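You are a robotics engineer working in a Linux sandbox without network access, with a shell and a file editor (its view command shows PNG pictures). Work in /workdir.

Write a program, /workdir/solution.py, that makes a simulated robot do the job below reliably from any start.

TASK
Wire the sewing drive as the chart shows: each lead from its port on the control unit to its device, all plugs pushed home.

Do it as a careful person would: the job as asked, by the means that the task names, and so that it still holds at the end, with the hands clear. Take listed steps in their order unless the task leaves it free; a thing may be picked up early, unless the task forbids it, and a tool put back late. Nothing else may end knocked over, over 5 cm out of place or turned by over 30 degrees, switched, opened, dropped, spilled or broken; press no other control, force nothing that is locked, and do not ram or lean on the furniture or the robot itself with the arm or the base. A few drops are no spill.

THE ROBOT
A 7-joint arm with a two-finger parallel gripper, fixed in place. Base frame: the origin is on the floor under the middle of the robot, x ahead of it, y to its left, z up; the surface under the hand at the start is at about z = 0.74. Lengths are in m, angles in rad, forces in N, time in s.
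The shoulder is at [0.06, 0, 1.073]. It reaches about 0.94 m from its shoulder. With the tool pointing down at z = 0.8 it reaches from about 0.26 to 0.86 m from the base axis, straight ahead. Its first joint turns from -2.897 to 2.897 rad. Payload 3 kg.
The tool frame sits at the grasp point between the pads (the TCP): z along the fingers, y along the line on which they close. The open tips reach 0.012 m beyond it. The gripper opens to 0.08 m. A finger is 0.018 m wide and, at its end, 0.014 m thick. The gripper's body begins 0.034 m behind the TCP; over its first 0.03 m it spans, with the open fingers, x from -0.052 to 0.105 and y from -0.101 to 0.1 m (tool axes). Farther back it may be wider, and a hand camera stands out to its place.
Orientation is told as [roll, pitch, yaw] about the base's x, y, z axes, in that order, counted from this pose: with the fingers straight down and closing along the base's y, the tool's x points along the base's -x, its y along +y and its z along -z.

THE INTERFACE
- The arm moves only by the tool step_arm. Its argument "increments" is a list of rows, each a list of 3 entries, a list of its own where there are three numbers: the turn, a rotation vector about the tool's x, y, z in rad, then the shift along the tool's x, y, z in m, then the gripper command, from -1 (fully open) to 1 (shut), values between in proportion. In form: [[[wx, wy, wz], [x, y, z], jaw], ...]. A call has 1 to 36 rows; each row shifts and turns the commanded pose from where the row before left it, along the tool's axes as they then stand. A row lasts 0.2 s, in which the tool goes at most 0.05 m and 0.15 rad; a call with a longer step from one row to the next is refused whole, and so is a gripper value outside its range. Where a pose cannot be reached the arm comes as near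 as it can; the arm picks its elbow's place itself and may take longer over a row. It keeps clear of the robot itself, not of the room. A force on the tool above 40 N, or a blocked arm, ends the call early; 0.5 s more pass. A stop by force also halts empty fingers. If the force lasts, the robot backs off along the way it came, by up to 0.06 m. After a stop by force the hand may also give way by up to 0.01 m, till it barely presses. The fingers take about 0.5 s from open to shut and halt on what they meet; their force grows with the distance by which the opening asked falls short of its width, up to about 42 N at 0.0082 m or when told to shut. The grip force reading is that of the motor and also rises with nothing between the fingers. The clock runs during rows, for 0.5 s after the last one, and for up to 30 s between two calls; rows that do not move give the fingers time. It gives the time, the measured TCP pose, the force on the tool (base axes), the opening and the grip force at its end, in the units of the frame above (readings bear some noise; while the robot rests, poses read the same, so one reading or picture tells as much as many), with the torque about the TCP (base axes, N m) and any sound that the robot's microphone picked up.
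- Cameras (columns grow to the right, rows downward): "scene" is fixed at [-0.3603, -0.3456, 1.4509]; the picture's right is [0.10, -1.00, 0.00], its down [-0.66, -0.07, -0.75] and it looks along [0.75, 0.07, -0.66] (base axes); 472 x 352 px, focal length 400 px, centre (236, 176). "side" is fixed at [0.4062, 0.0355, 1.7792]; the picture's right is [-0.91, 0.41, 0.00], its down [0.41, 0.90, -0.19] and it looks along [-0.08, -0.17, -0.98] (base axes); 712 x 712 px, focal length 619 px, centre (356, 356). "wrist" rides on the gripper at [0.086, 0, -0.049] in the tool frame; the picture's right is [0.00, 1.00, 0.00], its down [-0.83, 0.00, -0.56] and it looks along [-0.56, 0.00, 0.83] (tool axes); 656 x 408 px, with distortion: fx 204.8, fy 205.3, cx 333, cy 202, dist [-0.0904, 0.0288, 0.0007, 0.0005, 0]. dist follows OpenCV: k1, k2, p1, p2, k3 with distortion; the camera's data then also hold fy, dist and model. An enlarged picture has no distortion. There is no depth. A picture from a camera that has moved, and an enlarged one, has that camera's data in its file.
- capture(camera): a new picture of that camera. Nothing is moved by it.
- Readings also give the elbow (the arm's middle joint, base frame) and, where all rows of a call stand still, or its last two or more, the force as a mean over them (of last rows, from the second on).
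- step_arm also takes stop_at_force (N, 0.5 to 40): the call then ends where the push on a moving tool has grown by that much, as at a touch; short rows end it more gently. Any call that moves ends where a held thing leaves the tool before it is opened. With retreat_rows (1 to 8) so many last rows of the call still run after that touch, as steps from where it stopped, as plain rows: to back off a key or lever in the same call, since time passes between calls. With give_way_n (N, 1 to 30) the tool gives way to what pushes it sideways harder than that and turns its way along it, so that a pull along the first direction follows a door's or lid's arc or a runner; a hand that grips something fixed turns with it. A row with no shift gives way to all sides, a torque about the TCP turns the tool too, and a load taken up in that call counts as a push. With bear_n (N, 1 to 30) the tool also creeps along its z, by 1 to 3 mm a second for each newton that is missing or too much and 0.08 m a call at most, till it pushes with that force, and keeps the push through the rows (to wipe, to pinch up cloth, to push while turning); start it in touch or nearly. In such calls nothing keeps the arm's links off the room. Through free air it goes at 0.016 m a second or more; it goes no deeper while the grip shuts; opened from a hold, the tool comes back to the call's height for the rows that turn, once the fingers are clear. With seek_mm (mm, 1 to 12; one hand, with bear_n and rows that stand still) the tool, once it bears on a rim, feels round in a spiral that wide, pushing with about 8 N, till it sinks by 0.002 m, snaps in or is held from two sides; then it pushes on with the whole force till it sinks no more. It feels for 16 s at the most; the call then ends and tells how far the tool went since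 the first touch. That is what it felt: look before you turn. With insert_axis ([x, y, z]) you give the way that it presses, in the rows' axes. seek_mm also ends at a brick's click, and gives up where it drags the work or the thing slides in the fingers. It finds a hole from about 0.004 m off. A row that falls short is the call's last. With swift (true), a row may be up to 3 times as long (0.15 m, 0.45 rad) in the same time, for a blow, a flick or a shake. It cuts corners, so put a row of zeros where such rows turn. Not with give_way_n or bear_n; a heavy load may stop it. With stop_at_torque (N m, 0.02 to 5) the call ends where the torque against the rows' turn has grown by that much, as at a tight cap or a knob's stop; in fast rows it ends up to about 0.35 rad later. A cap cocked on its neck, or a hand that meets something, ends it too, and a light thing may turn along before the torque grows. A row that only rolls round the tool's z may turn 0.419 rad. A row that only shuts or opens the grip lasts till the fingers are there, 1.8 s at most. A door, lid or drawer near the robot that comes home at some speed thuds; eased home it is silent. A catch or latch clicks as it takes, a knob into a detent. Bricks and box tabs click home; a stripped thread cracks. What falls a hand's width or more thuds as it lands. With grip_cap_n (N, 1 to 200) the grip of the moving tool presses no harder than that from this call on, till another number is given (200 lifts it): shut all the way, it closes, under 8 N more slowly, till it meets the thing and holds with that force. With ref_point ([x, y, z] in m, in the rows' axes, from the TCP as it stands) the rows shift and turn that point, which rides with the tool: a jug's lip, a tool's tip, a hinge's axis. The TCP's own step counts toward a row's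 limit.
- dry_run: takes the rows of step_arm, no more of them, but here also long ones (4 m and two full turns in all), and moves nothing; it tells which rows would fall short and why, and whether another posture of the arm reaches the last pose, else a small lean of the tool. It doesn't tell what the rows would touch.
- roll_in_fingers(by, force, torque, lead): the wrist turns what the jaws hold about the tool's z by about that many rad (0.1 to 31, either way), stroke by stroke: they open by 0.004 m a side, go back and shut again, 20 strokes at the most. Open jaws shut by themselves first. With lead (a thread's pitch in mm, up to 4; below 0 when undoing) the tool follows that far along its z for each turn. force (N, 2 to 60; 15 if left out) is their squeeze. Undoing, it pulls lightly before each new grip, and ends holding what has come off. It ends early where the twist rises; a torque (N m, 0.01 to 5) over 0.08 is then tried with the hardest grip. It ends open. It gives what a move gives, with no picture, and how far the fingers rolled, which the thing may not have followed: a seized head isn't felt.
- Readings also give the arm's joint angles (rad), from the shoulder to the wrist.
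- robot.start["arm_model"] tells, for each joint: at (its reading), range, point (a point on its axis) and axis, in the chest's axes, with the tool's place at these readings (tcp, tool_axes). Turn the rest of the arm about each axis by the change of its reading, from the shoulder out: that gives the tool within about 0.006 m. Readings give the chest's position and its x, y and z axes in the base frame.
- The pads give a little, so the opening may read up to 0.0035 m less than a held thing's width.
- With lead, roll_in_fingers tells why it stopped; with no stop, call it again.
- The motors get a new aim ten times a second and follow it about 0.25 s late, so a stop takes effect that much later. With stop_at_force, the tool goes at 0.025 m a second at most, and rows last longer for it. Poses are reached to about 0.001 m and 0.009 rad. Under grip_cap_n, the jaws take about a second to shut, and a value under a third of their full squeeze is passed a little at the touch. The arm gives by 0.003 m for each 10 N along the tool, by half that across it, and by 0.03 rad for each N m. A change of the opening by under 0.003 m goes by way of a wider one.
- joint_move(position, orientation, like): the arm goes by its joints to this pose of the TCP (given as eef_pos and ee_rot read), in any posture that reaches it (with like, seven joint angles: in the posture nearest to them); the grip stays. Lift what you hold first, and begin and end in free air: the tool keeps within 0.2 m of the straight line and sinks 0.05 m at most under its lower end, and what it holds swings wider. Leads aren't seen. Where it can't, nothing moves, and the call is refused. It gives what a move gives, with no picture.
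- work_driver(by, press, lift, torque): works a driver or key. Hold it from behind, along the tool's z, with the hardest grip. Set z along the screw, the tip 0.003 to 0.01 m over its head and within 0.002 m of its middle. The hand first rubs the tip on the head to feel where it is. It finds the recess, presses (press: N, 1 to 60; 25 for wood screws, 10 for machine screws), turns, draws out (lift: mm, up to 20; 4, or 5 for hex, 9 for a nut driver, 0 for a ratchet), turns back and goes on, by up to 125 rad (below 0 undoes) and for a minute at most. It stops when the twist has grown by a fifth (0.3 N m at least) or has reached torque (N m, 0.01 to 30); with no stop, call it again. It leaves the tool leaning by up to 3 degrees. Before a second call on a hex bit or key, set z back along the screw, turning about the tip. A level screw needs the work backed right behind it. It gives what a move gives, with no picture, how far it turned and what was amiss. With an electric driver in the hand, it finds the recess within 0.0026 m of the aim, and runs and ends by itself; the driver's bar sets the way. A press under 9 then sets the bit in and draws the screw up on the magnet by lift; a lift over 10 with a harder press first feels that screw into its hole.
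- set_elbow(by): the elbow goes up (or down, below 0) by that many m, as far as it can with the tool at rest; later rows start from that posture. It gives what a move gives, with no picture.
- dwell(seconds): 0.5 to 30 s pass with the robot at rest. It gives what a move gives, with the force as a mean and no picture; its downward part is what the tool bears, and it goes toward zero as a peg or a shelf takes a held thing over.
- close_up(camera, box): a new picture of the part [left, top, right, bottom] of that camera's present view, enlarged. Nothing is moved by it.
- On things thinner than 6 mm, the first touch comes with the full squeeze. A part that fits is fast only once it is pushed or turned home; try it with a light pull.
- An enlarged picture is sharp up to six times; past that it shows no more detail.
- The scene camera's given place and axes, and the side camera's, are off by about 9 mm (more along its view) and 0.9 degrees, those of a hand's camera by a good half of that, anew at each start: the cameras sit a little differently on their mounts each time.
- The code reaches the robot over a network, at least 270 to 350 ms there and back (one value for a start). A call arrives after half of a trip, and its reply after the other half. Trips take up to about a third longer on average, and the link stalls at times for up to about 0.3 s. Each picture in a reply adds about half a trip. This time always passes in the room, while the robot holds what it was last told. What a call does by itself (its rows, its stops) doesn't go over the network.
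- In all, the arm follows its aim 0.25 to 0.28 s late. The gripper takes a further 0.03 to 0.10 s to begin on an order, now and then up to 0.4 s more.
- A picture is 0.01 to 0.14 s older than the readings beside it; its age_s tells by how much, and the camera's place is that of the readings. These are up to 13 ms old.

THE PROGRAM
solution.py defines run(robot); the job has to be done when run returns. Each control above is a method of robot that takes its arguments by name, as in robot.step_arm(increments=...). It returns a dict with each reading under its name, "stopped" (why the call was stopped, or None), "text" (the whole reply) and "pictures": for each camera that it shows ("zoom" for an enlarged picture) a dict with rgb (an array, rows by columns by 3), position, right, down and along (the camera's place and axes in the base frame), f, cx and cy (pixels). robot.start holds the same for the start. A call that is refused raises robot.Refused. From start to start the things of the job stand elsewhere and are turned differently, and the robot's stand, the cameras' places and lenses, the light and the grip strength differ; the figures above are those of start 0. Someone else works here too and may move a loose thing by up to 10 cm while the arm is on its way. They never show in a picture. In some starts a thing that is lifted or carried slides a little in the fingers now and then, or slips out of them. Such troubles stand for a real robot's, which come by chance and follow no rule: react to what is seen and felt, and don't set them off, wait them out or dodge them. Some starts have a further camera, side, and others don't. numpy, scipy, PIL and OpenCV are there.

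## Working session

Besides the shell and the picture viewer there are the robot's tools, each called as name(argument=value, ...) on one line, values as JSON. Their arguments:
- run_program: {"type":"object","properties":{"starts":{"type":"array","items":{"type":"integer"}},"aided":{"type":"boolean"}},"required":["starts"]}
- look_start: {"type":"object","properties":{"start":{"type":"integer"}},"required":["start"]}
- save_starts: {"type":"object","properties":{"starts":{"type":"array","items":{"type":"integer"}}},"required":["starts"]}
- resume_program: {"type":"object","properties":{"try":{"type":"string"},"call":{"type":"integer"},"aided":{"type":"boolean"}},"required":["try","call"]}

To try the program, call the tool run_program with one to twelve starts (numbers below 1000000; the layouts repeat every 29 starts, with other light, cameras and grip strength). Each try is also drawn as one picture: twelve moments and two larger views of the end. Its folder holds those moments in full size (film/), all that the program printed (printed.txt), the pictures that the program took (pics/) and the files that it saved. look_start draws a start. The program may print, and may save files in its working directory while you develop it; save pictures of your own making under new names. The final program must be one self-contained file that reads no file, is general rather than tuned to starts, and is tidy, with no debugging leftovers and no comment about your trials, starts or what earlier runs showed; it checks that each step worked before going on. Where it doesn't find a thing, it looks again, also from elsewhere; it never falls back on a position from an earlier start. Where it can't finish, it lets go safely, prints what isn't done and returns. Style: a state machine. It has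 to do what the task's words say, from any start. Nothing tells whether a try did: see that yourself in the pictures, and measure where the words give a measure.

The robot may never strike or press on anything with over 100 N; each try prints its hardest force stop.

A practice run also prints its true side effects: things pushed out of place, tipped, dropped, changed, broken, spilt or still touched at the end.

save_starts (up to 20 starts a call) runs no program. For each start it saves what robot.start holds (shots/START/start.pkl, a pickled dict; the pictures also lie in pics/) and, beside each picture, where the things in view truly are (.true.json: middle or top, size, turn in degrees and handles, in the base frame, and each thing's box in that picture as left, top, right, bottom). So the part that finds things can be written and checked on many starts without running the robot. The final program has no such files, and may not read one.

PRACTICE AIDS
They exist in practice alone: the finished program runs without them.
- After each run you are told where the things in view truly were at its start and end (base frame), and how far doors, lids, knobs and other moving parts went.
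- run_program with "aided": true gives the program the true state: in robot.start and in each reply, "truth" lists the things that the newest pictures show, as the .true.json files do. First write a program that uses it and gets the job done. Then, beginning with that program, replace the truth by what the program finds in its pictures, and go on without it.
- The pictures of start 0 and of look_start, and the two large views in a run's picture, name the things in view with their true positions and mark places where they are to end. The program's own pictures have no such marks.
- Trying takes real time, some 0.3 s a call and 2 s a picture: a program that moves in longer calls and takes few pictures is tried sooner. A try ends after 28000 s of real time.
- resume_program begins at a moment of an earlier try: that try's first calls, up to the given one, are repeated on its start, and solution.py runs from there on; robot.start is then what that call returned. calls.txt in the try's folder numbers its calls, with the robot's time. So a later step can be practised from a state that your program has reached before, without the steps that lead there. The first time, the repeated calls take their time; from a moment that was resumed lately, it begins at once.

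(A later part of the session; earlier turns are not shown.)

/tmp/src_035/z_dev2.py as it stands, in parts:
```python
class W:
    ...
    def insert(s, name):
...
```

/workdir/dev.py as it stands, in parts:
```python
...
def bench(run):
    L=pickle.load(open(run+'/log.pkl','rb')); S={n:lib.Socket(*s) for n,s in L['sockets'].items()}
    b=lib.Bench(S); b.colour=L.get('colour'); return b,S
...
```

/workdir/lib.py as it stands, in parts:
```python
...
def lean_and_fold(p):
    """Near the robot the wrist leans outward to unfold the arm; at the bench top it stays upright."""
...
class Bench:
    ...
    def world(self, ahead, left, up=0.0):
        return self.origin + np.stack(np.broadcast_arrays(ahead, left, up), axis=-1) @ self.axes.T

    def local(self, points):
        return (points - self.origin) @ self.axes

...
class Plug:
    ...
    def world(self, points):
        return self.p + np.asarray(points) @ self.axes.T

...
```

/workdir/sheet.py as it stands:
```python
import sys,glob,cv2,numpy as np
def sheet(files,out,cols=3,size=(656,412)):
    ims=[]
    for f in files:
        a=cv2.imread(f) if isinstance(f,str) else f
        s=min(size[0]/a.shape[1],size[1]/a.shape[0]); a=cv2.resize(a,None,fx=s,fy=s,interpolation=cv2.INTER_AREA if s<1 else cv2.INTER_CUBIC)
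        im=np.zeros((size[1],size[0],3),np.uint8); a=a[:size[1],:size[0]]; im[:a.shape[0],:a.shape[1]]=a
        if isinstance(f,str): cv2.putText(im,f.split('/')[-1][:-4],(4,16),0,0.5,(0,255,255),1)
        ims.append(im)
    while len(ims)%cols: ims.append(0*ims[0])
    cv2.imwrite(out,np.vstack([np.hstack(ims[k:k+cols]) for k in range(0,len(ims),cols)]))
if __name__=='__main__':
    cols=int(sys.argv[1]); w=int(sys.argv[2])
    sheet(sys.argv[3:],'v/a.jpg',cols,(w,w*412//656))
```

```bash
cd /workdir; cat src/e_leads.py; cat src/z_dev5.py src/z_fault.py src/z_spy.py; cat /tmp/st2.sh /tmp/story.sh /tmp/sum.sh; cat /tmp/ov2.py
```

```text
# ---------------------------------------------------------------- seeing the leads

CELL = 0.001
SURVEYED = np.array([[-0.34, -0.40], [0.03, 0.50]])     # near right and far left corner on the bench


class Overhead(View):
    """Views from one place joined into a plan of the bench: rows go ahead, columns to the left."""

    def __init__(self, views, bench, seated):
        self.p, eye = views[0].p, bench.local(views[0].p)
        self.axes = bench.axes @ [[0, 1, 0], [1, 0, 0], [0, 0, -1]]
        self.f = (eye[2] - CABLE_RADIUS) / CELL
        self.centre = ((eye[:2] - SURVEYED[0]) / CELL)[::-1]
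        ahead, left = np.meshgrid(*(np.arange(*span, CELL) for span in SURVEYED.T), indexing="ij")
        self.rgb = np.full(ahead.shape + (3,), bench.colour, np.uint8)
        for view in views:
            pixels = view.project(bench.world(ahead, left, CABLE_RADIUS))
            self.rgb[view.shows(pixels)] = sample(view.rgb, pixels)[view.shows(pixels)]
        self.labels = paint_labels(self, bench)
        for index in range(1, len(COLOURS) + 1):
            parts, _ = ndimage.label(self.labels == index)
            self.labels[(parts > 0) & (np.bincount(parts.ravel())[parts] < 25)] = 0
        for plug in seated:
            self.cover(self.labels, plug.box(0.006), len(COLOURS) + 1)
        self.clusters, _ = ndimage.label(cv2.dilate((self.labels > 0).astype(np.uint8), np.ones((7, 7))))

    def mask(self, colour):
        return self.labels == COLOURS.index(colour) + 1

    def cover(self, image, points, value):
        cv2.fillConvexPoly(image, cv2.convexHull(self.project(points).astype(np.int32)), value)

    def mark(self, image, point, value):
        cv2.circle(image, self.project(point).astype(int).tolist(), 4, value, -1)


def plug_pattern(yaw, slant, radius):
    """Weights for a plug seen from above at a slant: + on the body and its cone, - around them."""
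    axes = attitude(yaw)[:2, :2]

    def drawn(points, shifts=(0,)):
        points = np.concatenate([np.array(points) @ axes.T / CELL + shift for shift in shifts]) + radius
        image = np.zeros((2 * radius + 1,) * 2, np.uint8)
        return cv2.fillConvexPoly(image, cv2.convexHull((points[:, ::-1] * 16).astype(np.int32)), 1, shift=4)

    length, width = PLUG_HALF[:2] - 0.0004
    rear = -length - CONE_LENGTH
    body = drawn(list(itertools.product((-length, length), (-width, width))), (slant * 0.8, -slant * 0.8))
    tail = (drawn([(-length, -0.004), (-length, 0.004), (rear, 0.002), (rear, -0.002)])
            | drawn(list(itertools.product((rear, rear - 0.008), (-0.001, 0.001))))) & (1 - body)
    around = cv2.dilate(body, np.ones((11, 11))) & (1 - cv2.dilate(body | tail, np.ones((3, 3))))
    return (0.45 * body / body.sum() + 0.2 * tail / max(tail.sum(), 40)
            - 0.35 * around / around.sum()).astype(np.float32)


def find_plugs(plan, bench, colour, mass):
    """Up to two plugs of one colour that lie on the bench, first the one whose cable leaves farther left."""
    radius, slack = 42, 8
    evidence = np.pad(plan.mask(colour).astype(np.float32) - (plan.labels == 0), radius + slack)
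    size, mass, found = 2 * (radius + slack) + 1, mass.copy(), []
    for _ in range(5):
        _, amount, _, pixel = cv2.minMaxLoc(mass)
        if amount < 0.55:
            break
        cv2.circle(mass, pixel, 16, 0.0, -1)
        patch = evidence[pixel[1]:pixel[1] + size, pixel[0]:pixel[0] + size]
        slant = (pixel - plan.centre)[::-1] / plan.f * PLUG_HALF[2] / CELL
        trials = []
        for yaw in np.radians(np.arange(0, 360, 8)):
            matches = cv2.matchTemplate(patch, plug_pattern(yaw, slant, radius), cv2.TM_CCORR)
            _, match, _, shift = cv2.minMaxLoc(matches)
            trials.append((match, yaw, np.add(pixel, shift) - slack))
        match, yaw, pixel = max(trials, key=lambda trial: trial[0])
        found.append((match, Plug(colour, plan.on_level(pixel, bench.z + PLUG_HALF[2]), attitude(bench.yaw + yaw))))
    plugs = []
    for match, plug in sorted(found, key=lambda item: -item[0]):
        if match > 0.6 and len(plugs) < 2 and all(norm(plug.p - other.p) > 0.016 for other in plugs):
            plug, met = fit_plug(plan, bench, plug, LYING, 0.004)
            if met > 0.4:
                plugs.append(plug)
    return sorted(plugs, key=lambda plug: -bench.local(plug.world([-0.04, 0, 0]))[1])


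def trace_cable(plan, colour, ends):
    """Cells along a cable, from one end on, and whether they reach the other end.

    ends marks the two ends with 1 and 2, and cells to keep out of with -1. A cable that crosses
    itself is followed from the end that sticks out farthest, since that one lies flat."""
    own = plan.mask(colour)
    others = ((plan.labels > 0) & ~own).astype(np.uint8)
    ease = cv2.GaussianBlur(own.astype(np.float32), (0, 0), 1.5) ** 2 + 0.15 * others + 0.04
    under_tips = cv2.dilate(cv2.erode(others, np.ones((11, 11))), np.ones((37, 37)))
    passable = ((plan.clusters > 0) | (under_tips > 0)) & (ends >= 0)
    cells, ease, ends, own = np.argwhere(passable), ease[passable], ends[passable], own[passable]
    first, second = cKDTree(cells).query_pairs(2.3, output_type="ndarray").T
    effort = norm(cells[first] - cells[second]) * 2 / (ease[first] + ease[second])
    graph = sparse.csr_matrix((effort, (first, second)), shape=(len(cells),) * 2)

    def way(sources, targets, pick):
        if not sources.any():
            return cells[:0]
        cost, before, _ = dijkstra(graph, False, np.flatnonzero(sources), True, min_only=True)
        targets = np.flatnonzero(targets & np.isfinite(cost))
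        steps = [targets[pick(cost[targets])]] if len(targets) else []
        while steps and before[steps[-1]] >= 0:
            steps.append(before[steps[-1]])
        return cells[steps[::-1]]

    line = way(ends == 1, ends == 2, np.argmin)
    if norm(np.diff(line, axis=0)).sum() * CELL > 0.8 * CABLE_LENGTH:
        return line, True
    legs = [way(ends == end, own, np.argmax) for end in (1, 2)]
    return max((leg for leg in legs if len(leg) >= 20), default=cells[:0],
               key=lambda leg: norm(leg[0] - cells[own].mean(0))), False


class Lead:
    """A lead on the plan. Places are (ahead, left) on the bench.

    line runs along the cable: if it is whole, with the inside of the bend on its right; if a plug is
    seated (the anchor), from there on. offsets tell how far each point of it is past the cable's
    middle, and hidden counts its points under each other lead."""

    def __init__(self, plan, bench, colour, seated):
        self.colour, self.anchor = colour, seated[0] if seated else None
        own = plan.mask(colour)
        mass = cv2.blur(own.astype(np.float32), (17, 17))
        self.plugs = find_plugs(plan, bench, colour, mass)
        self.line, self.offsets, self.hidden = np.zeros((0, 2)), np.zeros(0), collections.Counter()
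        cells, self.whole = trace_cable(plan, colour, self._find_ends(plan, bench, mass))
        if len(cells):
            self._follow(plan, cells)
            own &= np.isin(plan.clusters, plan.clusters[tuple(cells.T)])
        height = 0.8 * SOCKET_HEIGHT if len(seated) == 2 else CABLE_RADIUS      # a connected lead hangs free
        shown = plan.on_level(np.argwhere(own)[:, ::-1], bench.z + height)
        self.places = bench.local(np.vstack([shown] + [plug.footprint() for plug in self.plugs]))[:, :2]

    def _find_ends(self, plan, bench, mass):
        """Set the places of the loose ends (plugs, or else the thickest lumps) and mark where the cable ends."""
        marks = np.zeros(mass.shape, np.int16)
        lumps, _ = ndimage.label(mass > 0.55)
        largest = 1 + np.argsort(-np.bincount(lumps.ravel())[1:])[:2]
        self.ends = np.reshape(ndimage.center_of_mass(mass, lumps, largest), (-1, 2)) * CELL + SURVEYED[0]
        if self.anchor is not None:
            plan.mark(marks, self.anchor.world([-PLUG_HALF[0], 0, 0]), 1)
        elif len(self.plugs) == 2:
            self.ends = bench.local([plug.p for plug in self.plugs])[:, :2]
            for plug in self.plugs:
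                plan.cover(marks, plug.box(0.004), -1)
            for number, plug in enumerate(self.plugs, 1):
                plan.mark(marks, plug.world([-PLUG_HALF[0] - CONE_LENGTH, 0, 0]), number)
        else:
            for number, lump in enumerate(largest, 1):
                marks[lumps == lump] = number
        return marks

    def _follow(self, plan, cells):
        self.hidden.update(COLOURS[label - 1] for label in plan.labels[tuple(cells.T)] if 0 < label <= len(COLOURS))
        line = ndimage.gaussian_filter1d(cells * CELL + SURVEYED[0], 2, axis=0, mode="nearest")
        lengths = np.r_[0, np.cumsum(norm(np.diff(line, axis=0)))]
        marks = np.arange(0, lengths[-1], 0.002)
        self.line = np.column_stack([np.interp(marks, lengths, values) for values in line.T])
        self.offsets = marks - (lengths[-1] if self.whole else CABLE_LENGTH) / 2
        ahead, left = (self.line - self.line.mean(0)).T
        if self.whole and np.sum(ahead[:-1] * left[1:] - ahead[1:] * left[:-1]) > 0:
            self.line, self.offsets = self.line[::-1], -self.offsets[::-1]

    def parts_seen(self):
        """How many of the lead's three parts, the cable and the plugs, are accounted for."""
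        return (len(self.line) > 0) + min(2, len(self.plugs) + (self.anchor is not None))

    def lies_under(self, other):
        return other is not self and self.hidden[other.colour] > other.hidden[self.colour]


def find_cable(view, bench, lead, p, yaw):
    """The point of a lead's cable next to p, where it heads along yaw; None if the lead has been moved."""
    own = (paint_labels(view, bench) == COLOURS.index(lead.colour) + 1).astype(np.float32)
    plugs = view.project(np.reshape([plug.p for plug in lead.plugs], (1, -1, 3)))
    if view.shows(plugs).sum() == 2 and sample(own, plugs).max() < 0.5:
        return None
    across, along = np.meshgrid(np.linspace(-0.009, 0.009, 37), np.linspace(-0.008, 0.008, 17))
    seen = sample(own, view.project(p + np.stack([along, across, 0 * along + CABLE_RADIUS], -1) @ attitude(yaw).T))
    if np.mean(seen.sum(1) > 4) < 0.8:
        return None
    return p + np.sum(seen * across) / seen.sum() * heading(yaw + np.pi / 2)


# A strip across the fingertips, in the tool frame.
FINGER_STRIP = np.array([[(0.0, y, z) for y in np.linspace(-0.1, 0.1, 401)] for z in np.linspace(-0.005, 0.015, 11)])


def hangs_on_hand(view, bench, colour):
    """Whether a cable crosses the strip at the fingertips, as thick as it looks from so near."""
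    own = (paint_labels(view, bench) == COLOURS.index(colour) + 1).astype(np.float32)
    p, axes = view.tool_pose()
    widths = 0.2 * sample(own, view.project(p + FINGER_STRIP @ axes.T)).mean(1)
    return np.mean((widths > 1.3 * CABLE_RADIUS) & (widths < 8 * CABLE_RADIUS)) > 0.7
import traceback
_fit=fit_plug; _plan=plan_carries
JOB=None
def fit_plug(view,bench,guess,spread,reach,usable=None):
    p,met=_fit(view,bench,guess,spread,reach,usable)
    if not isinstance(view,Overhead):
        log('    fit',guess.colour,'met %.2f'%met,'at',(bench.local(p.p)*1e3).round(1),'d',((p.p-guess.p)@guess.axes*1e3).round(1),'rot',turn_vector(bench.axes.T@p.axes).round(3))
        T=[t for t in (JOB.robot.truth or []) if t['name']==guess.colour+' plug']
        if T:
            t=min(T,key=lambda t:norm(np.array(t['centre'])-p.p)); log('      truth',(bench.local(np.array(t['centre']))*1e3).round(1),t['tilt'])
    return p,met
_hang=hangs_on_hand
def hangs_on_hand(*a):
    r=_hang(*a)
    if r: log('HANGS')
    return r
def plan_carries(leads,ready,movable,taken,care):
    r=_plan(leads,ready,movable,taken,care)
    log('    plan ready',[l.colour for l in ready],'stuck',[l.colour for l in leads if not movable[l]],r and [(l.colour,s) for l,s in r]); return r
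class Dev(Job):
    def step(s,state):
        log('STATE',state.name,s.robot.n)
        try: r=getattr(s,state.name.lower())()
        except (Trouble,s.robot.Refused) as e:
            log('TROUBLE',state.name,e); (state is State.CHOOSE and s.troubles>5) or print('T',s.robot.n,state.name,e); s.troubles+=1; r=State.RECOVER
        b=s.bench
        if r is State.CHOOSE:
            pickle.dump(dict(cal=s.arm.correction, colour=b.colour, sockets={n:(k.p,k.yaw) for n,k in s.sockets.items()}), open('log.pkl','wb'))
            for c,L in s.leads.items():
                if s.open_sockets(c): log('    lead',c,[(*(b.local(p.p)[:2]*1e3).round().astype(int).tolist(),round(np.degrees(wrap(p.yaw-b.yaw)))) for p in L.plugs],'bend',len(L.line) and (L.line[np.argmin(np.abs(L.offsets))]*1e3).round().tolist(),'len',len(L.line)*2,{k:v for k,v in L.hidden.items() if k!=c})
        if r is State.PINCH_CABLE: log('    carry',s.lead.colour,b.local(s.path[-1][0]).round(3),'handle',s.handle.place.round(3),round(np.degrees(s.handle.yaw)),'s',round(s.handle.offset,3))
        if r is State.GRASP_PLUG: log('    take',s.plug.colour,s.target,(b.local(s.plug.p)*1e3).round())
        if r in (State.PUSH_HOME,): log('    gap',round(s.gap()*1e3,1))
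        return r
def run(robot):
    global JOB
    JOB=Dev(Spy(robot)); log('shoulder?')
    try: JOB.run()
    except Exception: log(traceback.format_exc()); raise
    log('END',len(JOB.seated),'troubles',JOB.troubles,'calls',JOB.robot.n); print('END',len(JOB.seated),JOB.troubles,JOB.robot.n)
import random
_get=Spy.__getattr__
RNG=None; LEFT=3
def _getattr(s,name):
    call=_get(s,name)
    if name!='step_arm': return call
    def faulty(**kw):
        global RNG,LEFT
        if RNG is None: RNG=random.Random(int(np.asarray(s.start['pictures']['wrist']['rgb']).sum())+SEED)
        rows=kw['increments']; a=JOB.arm
        if LEFT and len(kw)==1 and rows[0][2]>0.99 and a.width>0.002 and len(rows)>4 and RNG.random()<(P_CABLE if a.width<0.01 else P_PLUG):
            k=RNG.randrange(len(rows)//4,len(rows)); LEFT-=1; z=[0,0,0]
            log('FAULT',s.n,'cable' if a.width<0.01 else 'plug')
            r=call(increments=rows[:min(k,32)]+[[z,z,0.25]]*2)
            log('    dropped at',JOB.bench.local(np.array(r['eef_pos'])).round(3))
            r=dict(call(increments=[[z,z,1.0]]*2)); r['stopped']='slip'; return r
        return call(**kw)
    return faulty
Spy.__getattr__=_getattr
SEED=0; P_CABLE=0.07; P_PLUG=0.07

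import pickle, time
LOG = open('log.txt', 'w')
def log(*a):
    print(*a, file=LOG); LOG.flush()
class Spy:
    def __init__(s, robot):
        s._r = robot; s.start = robot.start
        if 'wrist' not in s.start.get('pictures',{}):
            r=robot.dwell(seconds=0.5); s.start=dict(r); s.start['pictures']=robot.capture(camera='wrist')['pictures']
        pass; s.Refused = robot.Refused; s.n = 0; s.truth=None
    def __getattr__(s, name):
        fn = getattr(s._r, name)
        def call(**kw):
            try: r = fn(**kw)
            except s.Refused as e:
                log('   REFUSED', name, e); raise
            s.n += 1
            if 'truth' in r and r.get('pictures'): s.truth = r['truth']
            if 'eef_pos' in r:
                extra = [l for l in r['text'].split('\n') if l.split(':')[0] not in ('time','eef_pos','ee_rot','force','ft_torque','width','grasp_force','joint angles','elbow',"joints allow a turn about the tool's z of",'chest position','chest axes')]
                log('   #%d %s t=%s p=%s q=%s F=%s w=%s %s' % (s.n, name, r['time'], r['eef_pos'], np.round(r['joint angles'],2).tolist(), r['force'], r['width'], extra or ''))
            elif 'pictures' in r:
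                for c, p in r['pictures'].items():
                    pickle.dump((s.n, c, {k: v for k, v in p.items() if k != 'rgb'}, cv2.imencode('.png', np.asarray(p['rgb'])[..., ::-1])[1], r.get('truth')), PICS); PICS.flush()
                log('   #%d %s %s' % (s.n, name, kw.get('camera')))
            return r
        return call
PICS = open('pics.pkl', 'wb')
sh /tmp/story.sh $1 400 | sed 's/ 0.025\]/]/; s/ {}//; s/  */ /g; s/^ *//' | awk -v a=$2 '{ if (match($0,/^[0-9]+ /)) n=$1+0; if (n>=a) print }' | head -${3:-40} | cut -c1-150
grep 'BADLAY\|FORCED\|FAULT\|dropped\|carry \|take \|TROUBLE\|  lead \|HANGS\|STATE CHOOSE' runs/$1/log.txt | python3 -c "
import sys,re
last={};n=0
for l in sys.stdin:
    w=l.split()
    if w[0]=='STATE': n=w[2]; continue
    if w[0]=='lead':
        v=[int(x) for x in re.findall(r'-?\d+',l.split('bend')[0])]
        o=last.get(w[1]); 
        if o is not None and len(o)==len(v) and all(abs(a-b)<6 for a,b in zip(o,v)): continue
        last[w[1]]=v
    print((n if w[0] in ('carry','take') else ''),l.rstrip()[:130])
" | uniq | head -${2:-90}
for d in $(ls -d runs/$1_* | sort -t t -k3 -n); do echo "$(basename $d) clicks $(grep -c 'snap\|click' $d/log.txt) carries $(grep -c 'STATE CARRY' $d/log.txt) spreads $(grep -c 'STATE SPREAD' $d/log.txt) feel $(grep -c 'first touch\|spiral' $d/log.txt) leant $(grep -c leant $d/log.txt) refused $(grep -c REFUSED $d/log.txt) $(grep END $d/log.txt)"; grep TROUBLE $d/log.txt; done
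import sys; sys.path.insert(0,'/workdir')
import dev,lib,cv2,numpy as np
from sheet import sheet
ims=[]
for a in sys.argv[1:]:
    run,ws=a.split(':'); run='runs/'+run.replace('/','_start'); P=dev.pics(run); b,S=dev.bench(run)
    pairs=[(n,n+1) for n in sorted(P) if n+1 in P and b.local(P[n].p)[2]>0.35]
    for w in ws.split(','):
        n,c=pairs[int(w[1:])] if w[0]=='i' else min(pairs,key=lambda p:abs(p[0]-int(w)))
        o=lib.Overhead([P[n],P[c]],b,[]); im=o.rgb[::-1,::-1,::-1].copy(); cv2.putText(im,'%s %d'%(a.split(':')[0],n),(4,360),0,0.8,(0,255,255),2); ims.append(im)
sheet(ims,'v/a.jpg',2 if len(ims)<=6 else 3,(720,296) if len(ims)<=6 else (560,230))
```

```bash
cd /workdir; sh /tmp/st2.sh 037_start343 300 40; ls runs | tail -30
```

```text
307 take blue lift [ -71. -262. 8.]
lead blue [(-63, -209, -55)] bend [-157.0, -229.0] len 364
333 take blue D [ -63. -209. 8.]
362 take green treadle [-92. 295. 8.]
lead green [(-60, 206, 40)] bend [-164.0, 242.0] len 358
383 carry green [-0.194 0.187 ] handle [-0.127 0.168] 5 s 0.108
FAULT 391 cable
dropped at [-0.128 0.167 0.022]
TROUBLE SPREAD_LEAD a move was cut short
lead green [(-52, 192, 26)] bend [-163.0, 241.0] len 358
399 carry green [-0.211 0.191 ] handle [-0.127 0.166] -2 s 0.106
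lead green [(-175, 123, -57)] bend [-175.0, 275.0] len 348
419 carry green [-0.195 0.251 ] handle [-0.201 0.257] -132 s 0.032
lead green [(-185, 119, -59)] bend [-174.0, 273.0] len 348
438 carry green [-0.198 0.254 ] handle [-0.2 0.254] -134 s 0.032
lead green [(-193, 119, -62)] bend [-175.0, 274.0] len 348
457 carry green [-0.202 0.254 ] handle [-0.204 0.252] -133 s 0.036
lead green [(-203, 123, -65)] bend [-175.0, 276.0] len 348
475 carry green [-0.198 0.242 ] handle [-0.209 0.252] -132 s 0.042
lead green [(-209, 110, -73)] bend [-174.0, 270.0] len 348
494 carry green [-0.2 0.251 ] handle [-0.202 0.248] -133 s 0.036
513 carry green [-0.204 0.251 ] handle [-0.207 0.249] -132 s 0.04
lead green [(-219, 118, -74)] bend [-175.0, 273.0] len 348
531 carry green [-0.198 0.242 ] handle [-0.209 0.25 ] -133 s 0.042
lead green [(-220, 110, -80)] bend [-174.0, 270.0] len 348
550 carry green [-0.2 0.251 ] handle [-0.203 0.249] -133 s 0.036
569 carry green [-0.205 0.249 ] handle [-0.209 0.248] -133 s 0.042
lead green [(-227, 119, -78)] bend [-175.0, 273.0] len 348
587 carry green [-0.198 0.242 ] handle [-0.21 0.25] -134 s 0.042
lead green [(-228, 111, -83)] bend [-174.0, 270.0] len 348
606 carry green [-0.201 0.249 ] handle [-0.204 0.248] -133 s 0.038
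625 carry green [-0.205 0.249 ] handle [-0.209 0.248] -133 s 0.042
644 carry green [-0.198 0.242 ] handle [-0.209 0.249] -135 s 0.042
662 carry green [-0.202 0.247 ] handle [-0.206 0.246] -133 s 0.04
681 carry green [-0.205 0.249 ] handle [-0.209 0.248] -133 s 0.042
lead green [(-233, 119, -81)] bend [-175.0, 273.0] len 348
699 carry green [-0.198 0.242 ] handle [-0.21 0.25] -136 s 0.042
718 carry green [-0.201 0.249 ] handle [-0.205 0.25 ] -133 s 0.038
736 carry green [-0.205 0.249 ] handle [-0.209 0.249] -133 s 0.042
755 carry green [-0.198 0.242 ] handle [-0.21 0.251] -135 s 0.042
035_start261
035_start269
035_start271
035_start282
035_start285
035_start286
036_start242
036_start290
036_start291
036_start294
036_start298
036_start300
036_start302
036_start308
036_start311
036_start314
036_start315
036_start329
037_start319
037_start321
037_start324
037_start327
037_start330
037_start333
037_start338
037_start340
037_start343
037_start344
037_start346
037_start358
```

```bash
cd /workdir; cat dev.py; python3 /tmp/ov2.py 037/343:381,397,417,800 037/344:i-1 037/327:i-1; sh /tmp/st2.sh 037_start344 300 20
```

```text
import json,glob,cv2,numpy as np,pickle
import lib
def load(f,cal=np.zeros(6)):
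    d=json.load(open(f[:-4]+'.json')); d['rgb']=cv2.imread(f)[...,::-1].copy(); return lib.View(d,cal)
def zooms(run): return sorted(glob.glob(run+'/pics/*zoom.png'),key=lambda f:int(f.split('/')[-1].split('_')[0]))
def pics(run,cal=None):
    if cal is None:
        try: cal=pickle.load(open(run+'/log.pkl','rb'))['cal']
        except Exception: cal=np.zeros(6)
    out={};f=open(run+'/pics.pkl','rb')
    while True:
        try: n,c,d,png,truth=pickle.load(f)
        except Exception: break
        d['rgb']=cv2.imdecode(png,1)[...,::-1].copy(); v=lib.View(d,cal if d['rgb'].shape[1]==656 else np.zeros(6)); v.truth=truth; out[n]=v
    return out
def bench(run):
    L=pickle.load(open(run+'/log.pkl','rb')); S={n:lib.Socket(*s) for n,s in L['sockets'].items()}
    b=lib.Bench(S); b.colour=L.get('colour'); return b,S
def show(run,ns,cols=3,w=560,out='v/a.jpg'):
    from sheet import sheet
    P=pics(run);ims=[]
    for n in ns:
        im=P[n].rgb[...,::-1].copy();cv2.putText(im,str(n),(4,22),0,0.8,(0,255,255),2);ims.append(im)
    sheet(ims,out,cols,(w,w*412//656))
def showall(run,sel,cols=5,size=(400,300)):
    from sheet import sheet
    P=pics(run);ims=[]
    for n in P:
        if sel(n,P[n]):
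            im=P[n].rgb[...,::-1].copy();cv2.putText(im,str(n),(4,22),0,0.8,(0,255,255),2);ims.append(im)
    sheet(ims,'v/a.jpg',cols,size)
322 take blue D [ -90. -221. 8.]
350 take green treadle [-84. 304. 8.]
lead green [(-57, 207, 27)] bend [-166.0, 266.0] len 358
371 carry green [-0.186 0.175 ] handle [-0.115 0.186] 12 s 0.124
FAULT 378 cable
dropped at [-0.114 0.184 0.066]
TROUBLE SPREAD_LEAD a move was cut short
lead green [(-48, 192, 16)] bend [-163.0, 259.0] len 354
386 carry green [-0.208 0.18 ] handle [-0.113 0.178] 5 s 0.118
lead green [(-176, 127, -57)] bend [-172.0, 283.0] len 346
405 take green A [-176. 127. 8.]
TROUBLE GRASP_PLUG the green plug is no longer where it was
414 carry green [-0.195 0.253 ] handle [-0.192 0.261] -126 s 0.03
434 take green A [-176. 122. 8.]
TROUBLE GRASP_PLUG the green plug is no longer where it was
443 carry green [-0.197 0.256 ] handle [-0.192 0.256] -125 s 0.03
FAULT 451 cable
dropped at [-0.192 0.256 0.059]
TROUBLE SPREAD_LEAD a move was cut short
459 carry green [-0.195 0.262 ] handle [-0.187 0.264] -125 s 0.024
```

View /workdir/v/a.jpg

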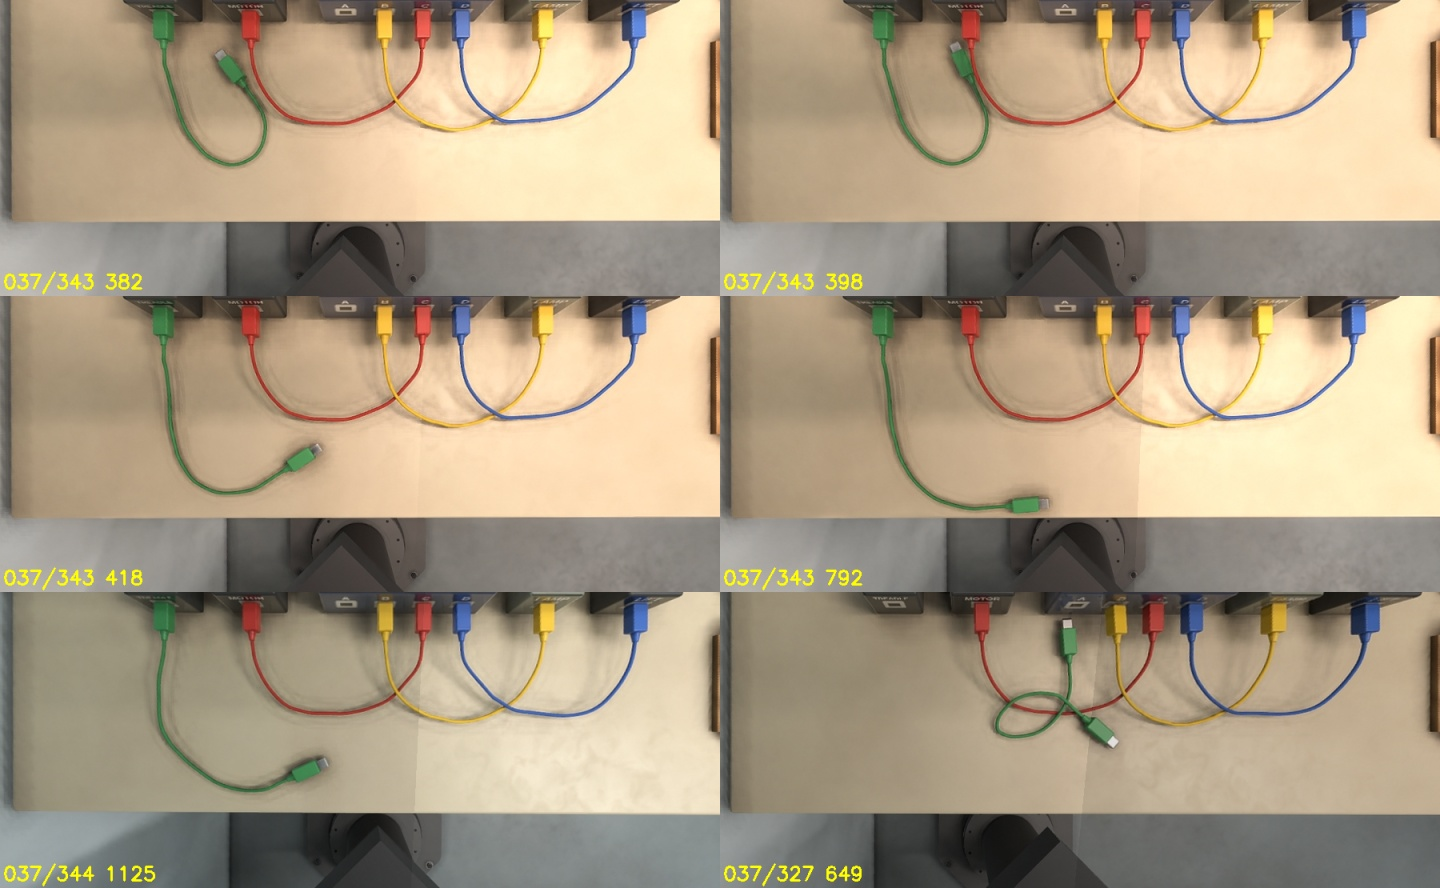

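```bash
cd /workdir; cat > /tmp/dz.py <<'E'
import sys; sys.path.insert(0,'/workdir')
import dev,lib,numpy as np
for r in sys.argv[1:]:
    b,S=dev.bench('runs/'+r)
    print(r,'shoulder',b.local(lib.SHOULDER).round(3),'yaw',round(np.degrees(b.yaw)))
    for n in np.arange(-0.06,-0.26,-0.02):
        print('%5.0f '%(n*1e3)+''.join('.' if lib.lean_and_fold(b.world(n,u,0.017))[1]>lib.TIGHTEST_FOLD else '#' for u in np.arange(0.4,-0.31,-0.01)))
    print('      '+''.join('%-10d'%(u) for u in range(400,-310,-100)))
E
python3 /tmp/dz.py 037_start343 037_start344 037_start327 037_start319 037_start330 037_start358
```

```text
037_start343 shoulder [-0.448  0.092  0.333] yaw -45
  -60 .......................................................................
  -80 .......................................................................
 -100 .......................................................................
 -120 .......................................................................
 -140 .......................................................................
 -160 .......................................................................
 -180 ......................###################..............................
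 -200 ..................###########################..........................
 -220 ..............##################################.......................
 -240 ............#######################################....................
      400       300       200       100       0         -100      -200      -300      
037_start344 shoulder [-0.448  0.042  0.333] yaw -45
  -60 .......................................................................
  -80 .......................................................................
 -100 .......................................................................
 -120 .......................................................................
 -140 .......................................................................
 -160 .......................................................................
 -180 ...........................##################..........................
 -200 .......................###########################.....................
 -220 ....................#################################..................
 -240 .................######################################................
      400       300       200       100       0         -100      -200      -300      
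037_start327 shoulder [-0.447  0.092  0.333] yaw -45
  -60 .......................................................................
  -80 .......................................................................
 -100 .......................................................................
 -120 .......................................................................
 -140 .......................................................................
 -160 .......................................................................
 -180 ......................###################..............................
 -200 ..................###########################..........................
 -220 ..............##################################.......................
 -240 ............#######################################....................
      400       300       200       100       0         -100      -200      -300      
037_start319 shoulder [-0.448 -0.058  0.333] yaw -45
  -60 .......................................................................
  -80 .......................................................................
 -100 .......................................................................
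 -120 .......................................................................
 -140 .......................................................................
 -160 .......................................................................
 -180 .....................................###################...............
 -200 .................................###########################...........
 -220 .............................##################################........
 -240 ...........................#######################################.....
      400       300       200       100       0         -100      -200      -300      
037_start330 shoulder [-0.498 -0.142  0.333] yaw 45
  -60 .......................................................................
  -80 .......................................................................
 -100 .......................................................................
 -120 .......................................................................
 -140 .......................................................................
 -160 .......................................................................
 -180 .......................................................................
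 -200 .......................................................................
 -220 .................................................###########...........
 -240 ...........................................#######################.....
      400       300       200       100       0         -100      -200      -300      
037_start358 shoulder [-0.447 -0.008  0.333] yaw -45
  -60 .......................................................................
  -80 .......................................................................
 -100 .......................................................................
 -120 .......................................................................
 -140 .......................................................................
 -160 .......................................................................
 -180 ................................###################....................
 -200 ...........................############################................
 -220 ........................##################################.............
 -240 ......................#######################################..........
      400       300       200       100       0         -100      -200      -300      
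```

```bash
cd /workdir; for d in runs/03[4-7]_*; do grep -B14 'STATE SPREAD' $d/log.txt >/dev/null && { echo $d; sh /tmp/story.sh $(basename $d) 400 | python3 -c "
import sys
L=[l.strip() for l in sys.stdin]
last=None;shown=0
for i,l in enumerate(L):
    if 'take' in l: last=i
    if 'carry' in l and last is not None and i-last<=3 and ' s 0.' in l and float(l.split()[-1])>0.07 and shown<2:
        shown+=1
        print('   ',' | '.join(' '.join(x.split())[:90] for x in L[i-1:i+2]))
"; }; done 2>/dev/null | cut -c1-260
```

```text
runs/035_start232
    TROUBLE GRASP_PLUG something lies under the fingers | 259 carry yellow [-0.185 -0.06 0.025] handle [-0.117 -0.039] -2 s 0.124 | lead yellow [(-149, -12, 49)] bend [-174.0, -163.0] len 346 {}
runs/035_start240
    lead green [(-83, 177, 1)] bend [-170.0, 276.0] len 356 {'red': 3} | 323 carry green [-0.185 0.175 0.025] handle [-0.146 0.182] -9 s 0.124 | lead green [(-149, 126, -49)] bend [-172.0, 282.0] len 350 {}
runs/035_start242
    209 take red C [-76. 48. 8.] | 235 carry yellow [-0.173 -0.051 0.025] handle [-0.167 -0.04 ] 29 s 0.074 | lead yellow [(-88, -8, 22), (-91, -188, 10)] bend [-214.0, -112.0] len 286 {}
runs/035_start253
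    lead green [(-59, 196, 27)] bend [-165.0, 252.0] len 356 {} | 385 carry green [-0.185 0.175 0.025] handle [-0.116 0.175] 13 s 0.124 | lead green [(-147, 129, -46)] bend [-173.0, 277.0] len 346 {}
runs/035_start256
    TROUBLE GRASP_PLUG something lies under the fingers | 309 carry blue [-0.186 -0.165 0.025] handle [-0.117 -0.163] -18 s 0.124 | lead blue [(-143, -121, 47)] bend [-172.0, -263.0] len 346 {}
    lead green [(-57, 198, 35)] bend [-162.0, 240.0] len 356 {} | 384 carry green [-0.193 0.186 0.025] handle [-0.123 0.166] 5 s 0.11 | lead green [(-144, 129, -45)] bend [-174.0, 272.0] len 346 {}
runs/035_start269
    lead green [(-46, 215, 37)] bend [-160.0, 255.0] len 364 {} | 331 carry green [-0.191 0.183 0.025] handle [-0.114 0.178] 9 s 0.114 | lead green [(-138, 128, -43)] bend [-170.0, 279.0] len 350 {}
runs/035_start271
    TROUBLE GRASP_PLUG something lies under the fingers | 276 carry yellow [-0.185 -0.06 0.025] handle [-0.113 -0.045] -1 s 0.124 | lead yellow [(-149, -9, 52)] bend [-174.0, -165.0] len 348 {}
runs/035_start282
    TROUBLE GRASP_PLUG something lies under the fingers | 385 carry green [-0.187 0.178 0.025] handle [-0.115 0.178] 14 s 0.12 | lead green [(-146, 128, -44)] bend [-174.0, 276.0] len 348 {}
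runs/035_start285
    lead blue [(-58, -182, -28)] bend [-160.0, -236.0] len 362 {} | 292 carry blue [-0.189 -0.17 0.025] handle [-0.126 -0.156] -8 s 0.118 | lead blue [(-141, -116, 46)] bend [-171.0, -261.0] len 348 {}
    TROUBLE GRASP_PLUG something lies under the fingers | 375 carry green [-0.192 0.184 0.025] handle [-0.126 0.17 ] 5 s 0.112 | lead green [(-148, 131, -47)] bend [-176.0, 278.0] len 346 {}
runs/035_start286
    lead green [(-73, 185, 22)] bend [-164.0, 263.0] len 356 {} | 373 carry green [-0.185 0.175 0.025] handle [-0.134 0.17 ] 1 s 0.124 | lead green [(-145, 131, -41)] bend [-169.0, 282.0] len 350 {}
runs/036_start298
    lead green [(-49, 214, 37)] bend [-162.0, 254.0] len 360 {} | 348 carry green [-0.189 0.18 0.025] handle [-0.111 0.18 ] 15 s 0.118 | lead green [(-141, 127, -44)] bend [-171.0, 278.0] len 348 {}
runs/036_start311
    lead green [(-51, 214, 39)] bend [-162.0, 246.0] len 354 {} | 359 carry green [-0.192 0.185 0.025] handle [-0.112 0.177] 14 s 0.112 | lead green [(-144, 132, -47)] bend [-174.0, 278.0] len 344 {}
runs/036_start314
    lead blue [(-56, -200, -43)] bend [-160.0, -233.0] len 362 {} | 299 carry blue [-0.192 -0.174 0.025] handle [-0.122 -0.16 ] -11 s 0.112 | lead blue [(-138, -115, 44)] bend [-173.0, -257.0] len 346 {}
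    lead green [(-55, 204, 38)] bend [-162.0, 238.0] len 354 {} | 369 carry green [-0.196 0.189 0.025] handle [-0.123 0.168] 4 s 0.106 | lead green [(-146, 135, -45)] bend [-176.0, 276.0] len 344 {}
runs/036_start329
    lead blue [(-64, -177, -23)] bend [-164.0, -243.0] len 364 {} | 291 carry blue [-0.185 -0.164 0.025] handle [-0.131 -0.156] -7 s 0.124 | lead blue [(-141, -113, 51)] bend [-171.0, -266.0] len 352 {}
runs/037_start327
runs/037_start340
    lead green [(-61, 189, 27)] bend [-165.0, 243.0] len 356 {} | 412 carry green [-0.19 0.181 0.025] handle [-0.125 0.165] 7 s 0.116 | lead green [(-148, 129, -45)] bend [-175.0, 274.0] len 344 {}
runs/037_start343
    lead green [(-60, 206, 40)] bend [-164.0, 242.0] len 358 {} | 383 carry green [-0.194 0.187 0.025] handle [-0.127 0.168] 5 s 0.108 | FAULT 391 cable
runs/037_start344
    lead green [(-57, 207, 27)] bend [-166.0, 266.0] len 358 {} | 371 carry green [-0.186 0.175 0.025] handle [-0.115 0.186] 12 s 0.124 | FAULT 378 cable
runs/037_start346
    lead green [(-85, 178, 26)] bend [-167.0, 251.0] len 356 {} | 488 carry green [-0.185 0.175 0.025] handle [-0.144 0.158] 2 s 0.124 | lead green [(-141, 133, -34)] bend [-173.0, 274.0] len 348 {}
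runs/037_start358
    lead green [(-65, 189, 22)] bend [-166.0, 245.0] len 352 {} | 415 carry green [-0.188 0.178 0.025] handle [-0.123 0.168] 13 s 0.12 | lead green [(-149, 132, -45)] bend [-175.0, 274.0] len 342 {}
```

```bash
cd /workdir; sh /tmp/st2.sh 037_start327 330 40; grep -n TROUBLE runs/037_start327/log.txt | head -30; tail -5 runs/037_start327/log.txt | cut -c1-200; grep 'lead green' runs/037_start327/log.txt | tail -3
```

```text
333 take green treadle [-86. 285. 8.]
lead green [(-99, 287, -29), (-108, 292, 152)] bend [-106.0, 206.0] len 190
358 carry green [-0.192 0.261 ] handle [-0.089 0.192] -22 s 0.022
lead green [(-56, 268, -42), (-90, 297, 78)] bend [-129.0, 231.0] len 226
378 carry green [-0.215 0.228 ] handle [-0.187 0.248] 135 s 0.066
lead green [(-150, 357, 84), (-131, 291, -11)] bend 0 len 0
404 take green A [-150. 357. 8.]
FAULT 414 plug
dropped at [-0.034 0.066 0.044]
TROUBLE ALIGN_PLUG a move was cut short
lead green [(-35, 67, 4), (-143, 29, -131)] bend 0 len 0
428 take green A [-35. 67. 8.]
TROUBLE GRASP_PLUG something lies under the fingers
TROUBLE CHOOSE the free green plug cannot be taken
199:TROUBLE CARRY_LEAD a move was cut short
712:TROUBLE ALIGN_PLUG a move was cut short
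739:TROUBLE GRASP_PLUG something lies under the fingers
756:TROUBLE CHOOSE the free green plug cannot be taken
773:TROUBLE CHOOSE the free green plug cannot be taken
790:TROUBLE CHOOSE the free green plug cannot be taken
807:TROUBLE CHOOSE the free green plug cannot be taken
824:TROUBLE CHOOSE the free green plug cannot be taken
841:TROUBLE CHOOSE the free green plug cannot be taken
858:TROUBLE CHOOSE the free green plug cannot be taken
875:TROUBLE CHOOSE the free green plug cannot be taken
892:TROUBLE CHOOSE the free green plug cannot be taken
909:TROUBLE CHOOSE the free green plug cannot be taken
926:TROUBLE CHOOSE the free green plug cannot be taken
943:TROUBLE CHOOSE the free green plug cannot be taken
960:TROUBLE CHOOSE the free green plug cannot be taken
977:TROUBLE CHOOSE the free green plug cannot be taken
994:TROUBLE CHOOSE the free green plug cannot be taken
1011:TROUBLE CHOOSE the free green plug cannot be taken
1028:TROUBLE CHOOSE the free green plug cannot be taken
1045:TROUBLE CHOOSE the free green plug cannot be taken
TROUBLE CHOOSE the free green plug cannot be taken
   #651 step_arm t=1126.8 p=[0.3993, -0.1859, 1.0842] q=[-0.37, -0.29, -0.16, 2.3, 0.04, 1.46, 0.26] F=[0.3, 1.0, -0.3] w=0.0799 ['mean force: [0.12, 0.05, -0.01]']
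   #652 step_arm t=1128.7 p=[0.3985, -0.1862, 1.1145] q=[-0.38, -0.53, -0.1, 2.48, -0.06, 1.2, 0.33] F=[0.1, 0.2, -0.6] w=0.0799 
   #653 step_arm t=1130.1 p=[0.3989, -0.186, 1.1241] q=[-0.38, -0.54, -0.11, 2.46, -0.05, 1.22, 0.33] F=[0.5, -0.1, -0.2] w=0.0799 
END 7 troubles 21 calls 653
    lead green [(-35, 67, 4), (-143, 29, -131)] bend 0 len 0 {}
    lead green [(-35, 67, 5), (-143, 29, -131)] bend 0 len 0 {}
    lead green [(-35, 67, 4), (-143, 29, -131)] bend 0 len 0 {}
```

```bash
cd /workdir; cat src/d_plugs.py; sed -n 100,138p src/c_sockets.py; cat ed.py
```

```text
# ---------------------------------------------------------------- seeing the plugs

class Bench:
    """Frame on the bench top, under the middle of the ports: (ahead, left, up)."""

    def __init__(self, sockets):
        self.yaw = bearing(sockets[ROW[0]].p - sockets[ROW[-1]].p) - np.pi / 2
        self.axes = attitude(self.yaw)
        self.origin = np.mean([sockets[name].p for name in PORTS], axis=0) - SOCKET_HEIGHT * UP
        self.z = self.origin[2]
        self.colour = None

    def world(self, ahead, left, up=0.0):
        return self.origin + np.stack(np.broadcast_arrays(ahead, left, up), axis=-1) @ self.axes.T

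    def local(self, points):
        return (points - self.origin) @ self.axes

    def learn_colour(self, views):
        """The bench top's colour, from pixels that are neither burnt out nor on a lead."""
        points = self.world(*np.meshgrid(np.linspace(-0.2, -0.01, 60), np.linspace(-0.3, 0.4, 200)))
        colours = np.vstack([sample(view.rgb, view.project(points))[view.shows(view.project(points))]
                             for view in views])
        plain = (colours.max(1) < 245) & (colours.min(1) > 0.65 * colours.max(1))
        self.colour = np.median(colours[plain] if plain.sum() > 50 else colours, axis=0)


class Plug:
    """The middle of a plug's body and its axes (towards the tip, left, up)."""

    def __init__(self, colour, p, axes):
        self.colour, self.p, self.axes = colour, np.array(p, float), axes

    @property
    def yaw(self):
        return bearing(self.axes[:, 0])

    def world(self, points):
        return self.p + np.asarray(points) @ self.axes.T

    def box(self, margin=0.0):
        return self.world(np.array(list(itertools.product((-1, 1), repeat=3))) * (PLUG_HALF + margin))

    def footprint(self):
        """Points along both sides of the body and at the ends of the cone and the tip."""
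        length, width, _ = PLUG_HALF
        sides = list(itertools.product(np.linspace(-length, length, 5), (-width, width), (0,)))
        return self.world(sides + [(-length - CONE_LENGTH, 0, 0), (length + TIP_LENGTH[self.colour], 0, 0)])

    def moved(self, change):
        return Plug(self.colour, self.world(change[:3]), self.axes @ turn(change[3:]))


def paint_labels(view, bench):
    """For each pixel 1 + the index of the lead's colour that it shows, or 0."""
    rgb = cv2.GaussianBlur(view.rgb.astype(np.float32), (0, 0), 0.7)
    logs = np.log((rgb + 4) / (bench.colour + 4))
    chroma = logs[..., [0, 2]] - logs[..., [1]]
    labels = np.zeros(rgb.shape[:2], np.uint8)
    for index, colour in enumerate(COLOURS, 1):
        x, y = np.array(CHROMA[colour]) / np.sum(np.square(CHROMA[colour]))
        along, across = chroma @ [x, y], chroma @ [-y, x]
        needed = np.interp(rgb.max(2), GLARE, PALEST[colour])
        slack = np.interp(rgb.max(2), GLARE, (0.04, 0.04, 0.14))
        labels[(along > needed) & (np.abs(across) < 0.45 * along + slack)] = index
    return labels


def outline(plug, eye):
    """Points on the outline of a plug's rounded body as seen from eye, with their normals (plug frame)."""
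    eye = (eye - plug.p) @ plug.axes
    core = PLUG_HALF - PLUG_ROUNDING
    points, normals = [], []
    for axis in range(3):
        others = [k for k in range(3) if k != axis]
        for signs in itertools.product((-1, 1), repeat=2):
            offset = eye[others] - core[others] * signs
            opening = np.arccos(min(1.0, PLUG_ROUNDING / norm(offset)))
            for angle in (bearing(offset) - opening, bearing(offset) + opening):
                normal = np.zeros(3)
                normal[others] = heading(angle)[:2]
                if np.any(normal[others] * signs < 0):
                    continue
                for along in np.linspace(-core[axis], core[axis], int(core[axis] / 0.0005)):
                    point = PLUG_ROUNDING * normal
                    point[others] += core[others] * signs
                    point[axis] = along
                    points.append(point)
                    normals.append(normal)
    return np.array(points), np.array(normals)


def fit_plug(view, bench, guess, spread, reach, usable=None):
    """Fit a plug's outline to the picture.

    spread is how far (m, rad, plug frame) the plug may be from the guess, reach how far (m) edges
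    are sought, and usable picks the outline points to trust. Returns the plug and the share of
    the outline that was met."""
    labels = paint_labels(view, bench)
    own = (labels == COLOURS.index(guess.colour) + 1).astype(np.float32)
    tint = np.exp([CHROMA[guess.colour][0], 0.0, CHROMA[guess.colour][1]])
    strength = (view.rgb / bench.colour @ (tint - tint.mean())).astype(np.float32)
    strength = cv2.GaussianBlur(strength, (0, 0), 0.7)
    change, plug, met = np.zeros(6), guess, 0.0
    for shrink in (1.0, 1.0, 0.5, 0.3, 0.2):
        points, normals = outline(plug, view.p)
        if usable is not None:
            keep = usable(plug.world(points))
            points, normals = points[keep], normals[keep]
        if len(points) < 8:
            return guess, 0.0
        scale = view.f / max((plug.p - view.p) @ view.axes[:, 2], 0.02)
        pixels = view.project(plug.world(points))
        outward = normals @ plug.axes.T @ view.axes[:, :2]
        outward /= norm(outward)[:, None]
        span = max(2, int(0.001 * scale)) * 2
        count = int(max(reach * shrink * scale, 2.5) * 2) + span
        steps = np.arange(-count, count + 1) / 2
        lines = pixels[:, None] + steps[:, None] * outward[:, None]
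        total = np.cumsum(sample(own, lines), axis=1)
        drop = (2 * total[:, span:-span] - total[:, :-2 * span] - total[:, 2 * span:]) / span
        best = np.argmax(drop - 0.2 * np.abs(steps[span:-span]) / steps[-1], axis=1)
        seen = (drop[np.arange(len(best)), best] > 0.6) & view.shows(pixels, 2)
        if seen.sum() < 8:
            return guess, 0.0
        slope = -np.gradient(sample(strength, lines), axis=1)
        offsets = np.array([steps[k] + peak(row[k:k + 2 * span + 1]) / 2 for row, k in zip(slope, best)])
        edges = pixels + offsets[:, None] * outward
        noise = np.hypot(0.6, 0.0001 * scale)

        def misfit(x):
            gaps = view.project(guess.moved(x).world(points[seen])) - edges[seen]
            return np.sum(gaps * outward[seen], axis=1)

        tolerance = max(noise, 0.3 * reach * shrink ** 2 * scale)
        change = least_squares(
            lambda x: np.r_[np.arcsinh(misfit(x) / tolerance) * tolerance / noise / 3, x / spread],
            change, x_scale=spread, max_nfev=15).x
        plug = guess.moved(change)
        met = np.sum(np.abs(misfit(change)) < 2.5 * noise) / len(points)
    return plug, met

    With a scale of 0 the pixels stand for the plates' middles.
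    Returns the correction, the sockets and each sighting's misfit in pixels."""
    devices = [name for name in sockets if name not in PORTS]
    unit = np.mean([sockets[name].p for name in PORTS], axis=0)
    guess = np.r_[correction, unit, sockets["A"].yaw,
                  np.ravel([np.r_[sockets[name].p[:2], sockets[name].yaw] for name in devices])]
    spread = np.r_[[0.01] * 3, [0.02] * 3, [0.03, 0.03, 0.03, 0.2], [0.03, 0.03, 0.2] * len(devices)]

    def unpack(x):
        control = Socket(x[6:9], x[9])
        found = {name: Socket(control.on_face((1.5 - k) * PORT_PITCH, 0.0), x[9])
                 for k, name in enumerate(PORTS)}
        for name, (px, py, yaw) in zip(devices, x[10:].reshape(-1, 3)):
            found[name] = Socket([px, py, x[8]], yaw)
        return found

    def misfit(x):
        corners = {name: socket.corners(scale) for name, socket in unpack(x).items()}
        for view in {view for view, _, _ in sightings}:
            view.correct(x[:6])
        errors = [(view.project(corners[name]) - pixels).ravel() for view, name, pixels in sightings]
        return np.concatenate(errors + [0.3 * (x - guess) / spread])

    x = least_squares(misfit, guess, x_scale=spread, loss="soft_l1", f_scale=0.7).x
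    errors = misfit(x)[:8 * len(sightings)].reshape(-1, 8)
    return x[:6], unpack(x), np.sqrt(np.mean(errors ** 2, axis=1))


def guess_direction(picture):
    """Bearing of the green and blue things that a fixed camera shows within the arm's reach."""
    view = View(picture)
    logs = np.log(cv2.GaussianBlur(view.rgb, (0, 0), 0.8).astype(np.float32) + 8)
    r, g, b = np.moveaxis(logs - np.median(logs - logs.mean(2, keepdims=True), axis=(0, 1)), 2, 0)
    rows, columns = np.nonzero((g - np.maximum(r, b) > 0.25) | ((b - r > 0.7) & (b - g > 0.3)))
    places = view.on_level(np.c_[columns, rows], NOMINAL_TABLE_Z)
    places = places[norm(places[:, :2]) < 0.7]
    return bearing(np.median(places, axis=0)) if len(places) > 10 else 0.0

def sub(f,a,b):
    f='src/'+f; s=open(f).read(); assert s.count(a)==1,(f,a,s.count(a)); open(f,'w').write(s.replace(a,b))
def cut(f,a,b,new):
    f='src/'+f; s=open(f).read(); i=s.index(a); j=s.index(b,i) if b else len(s); open(f,'w').write(s[:i]+new+s[j:])
```

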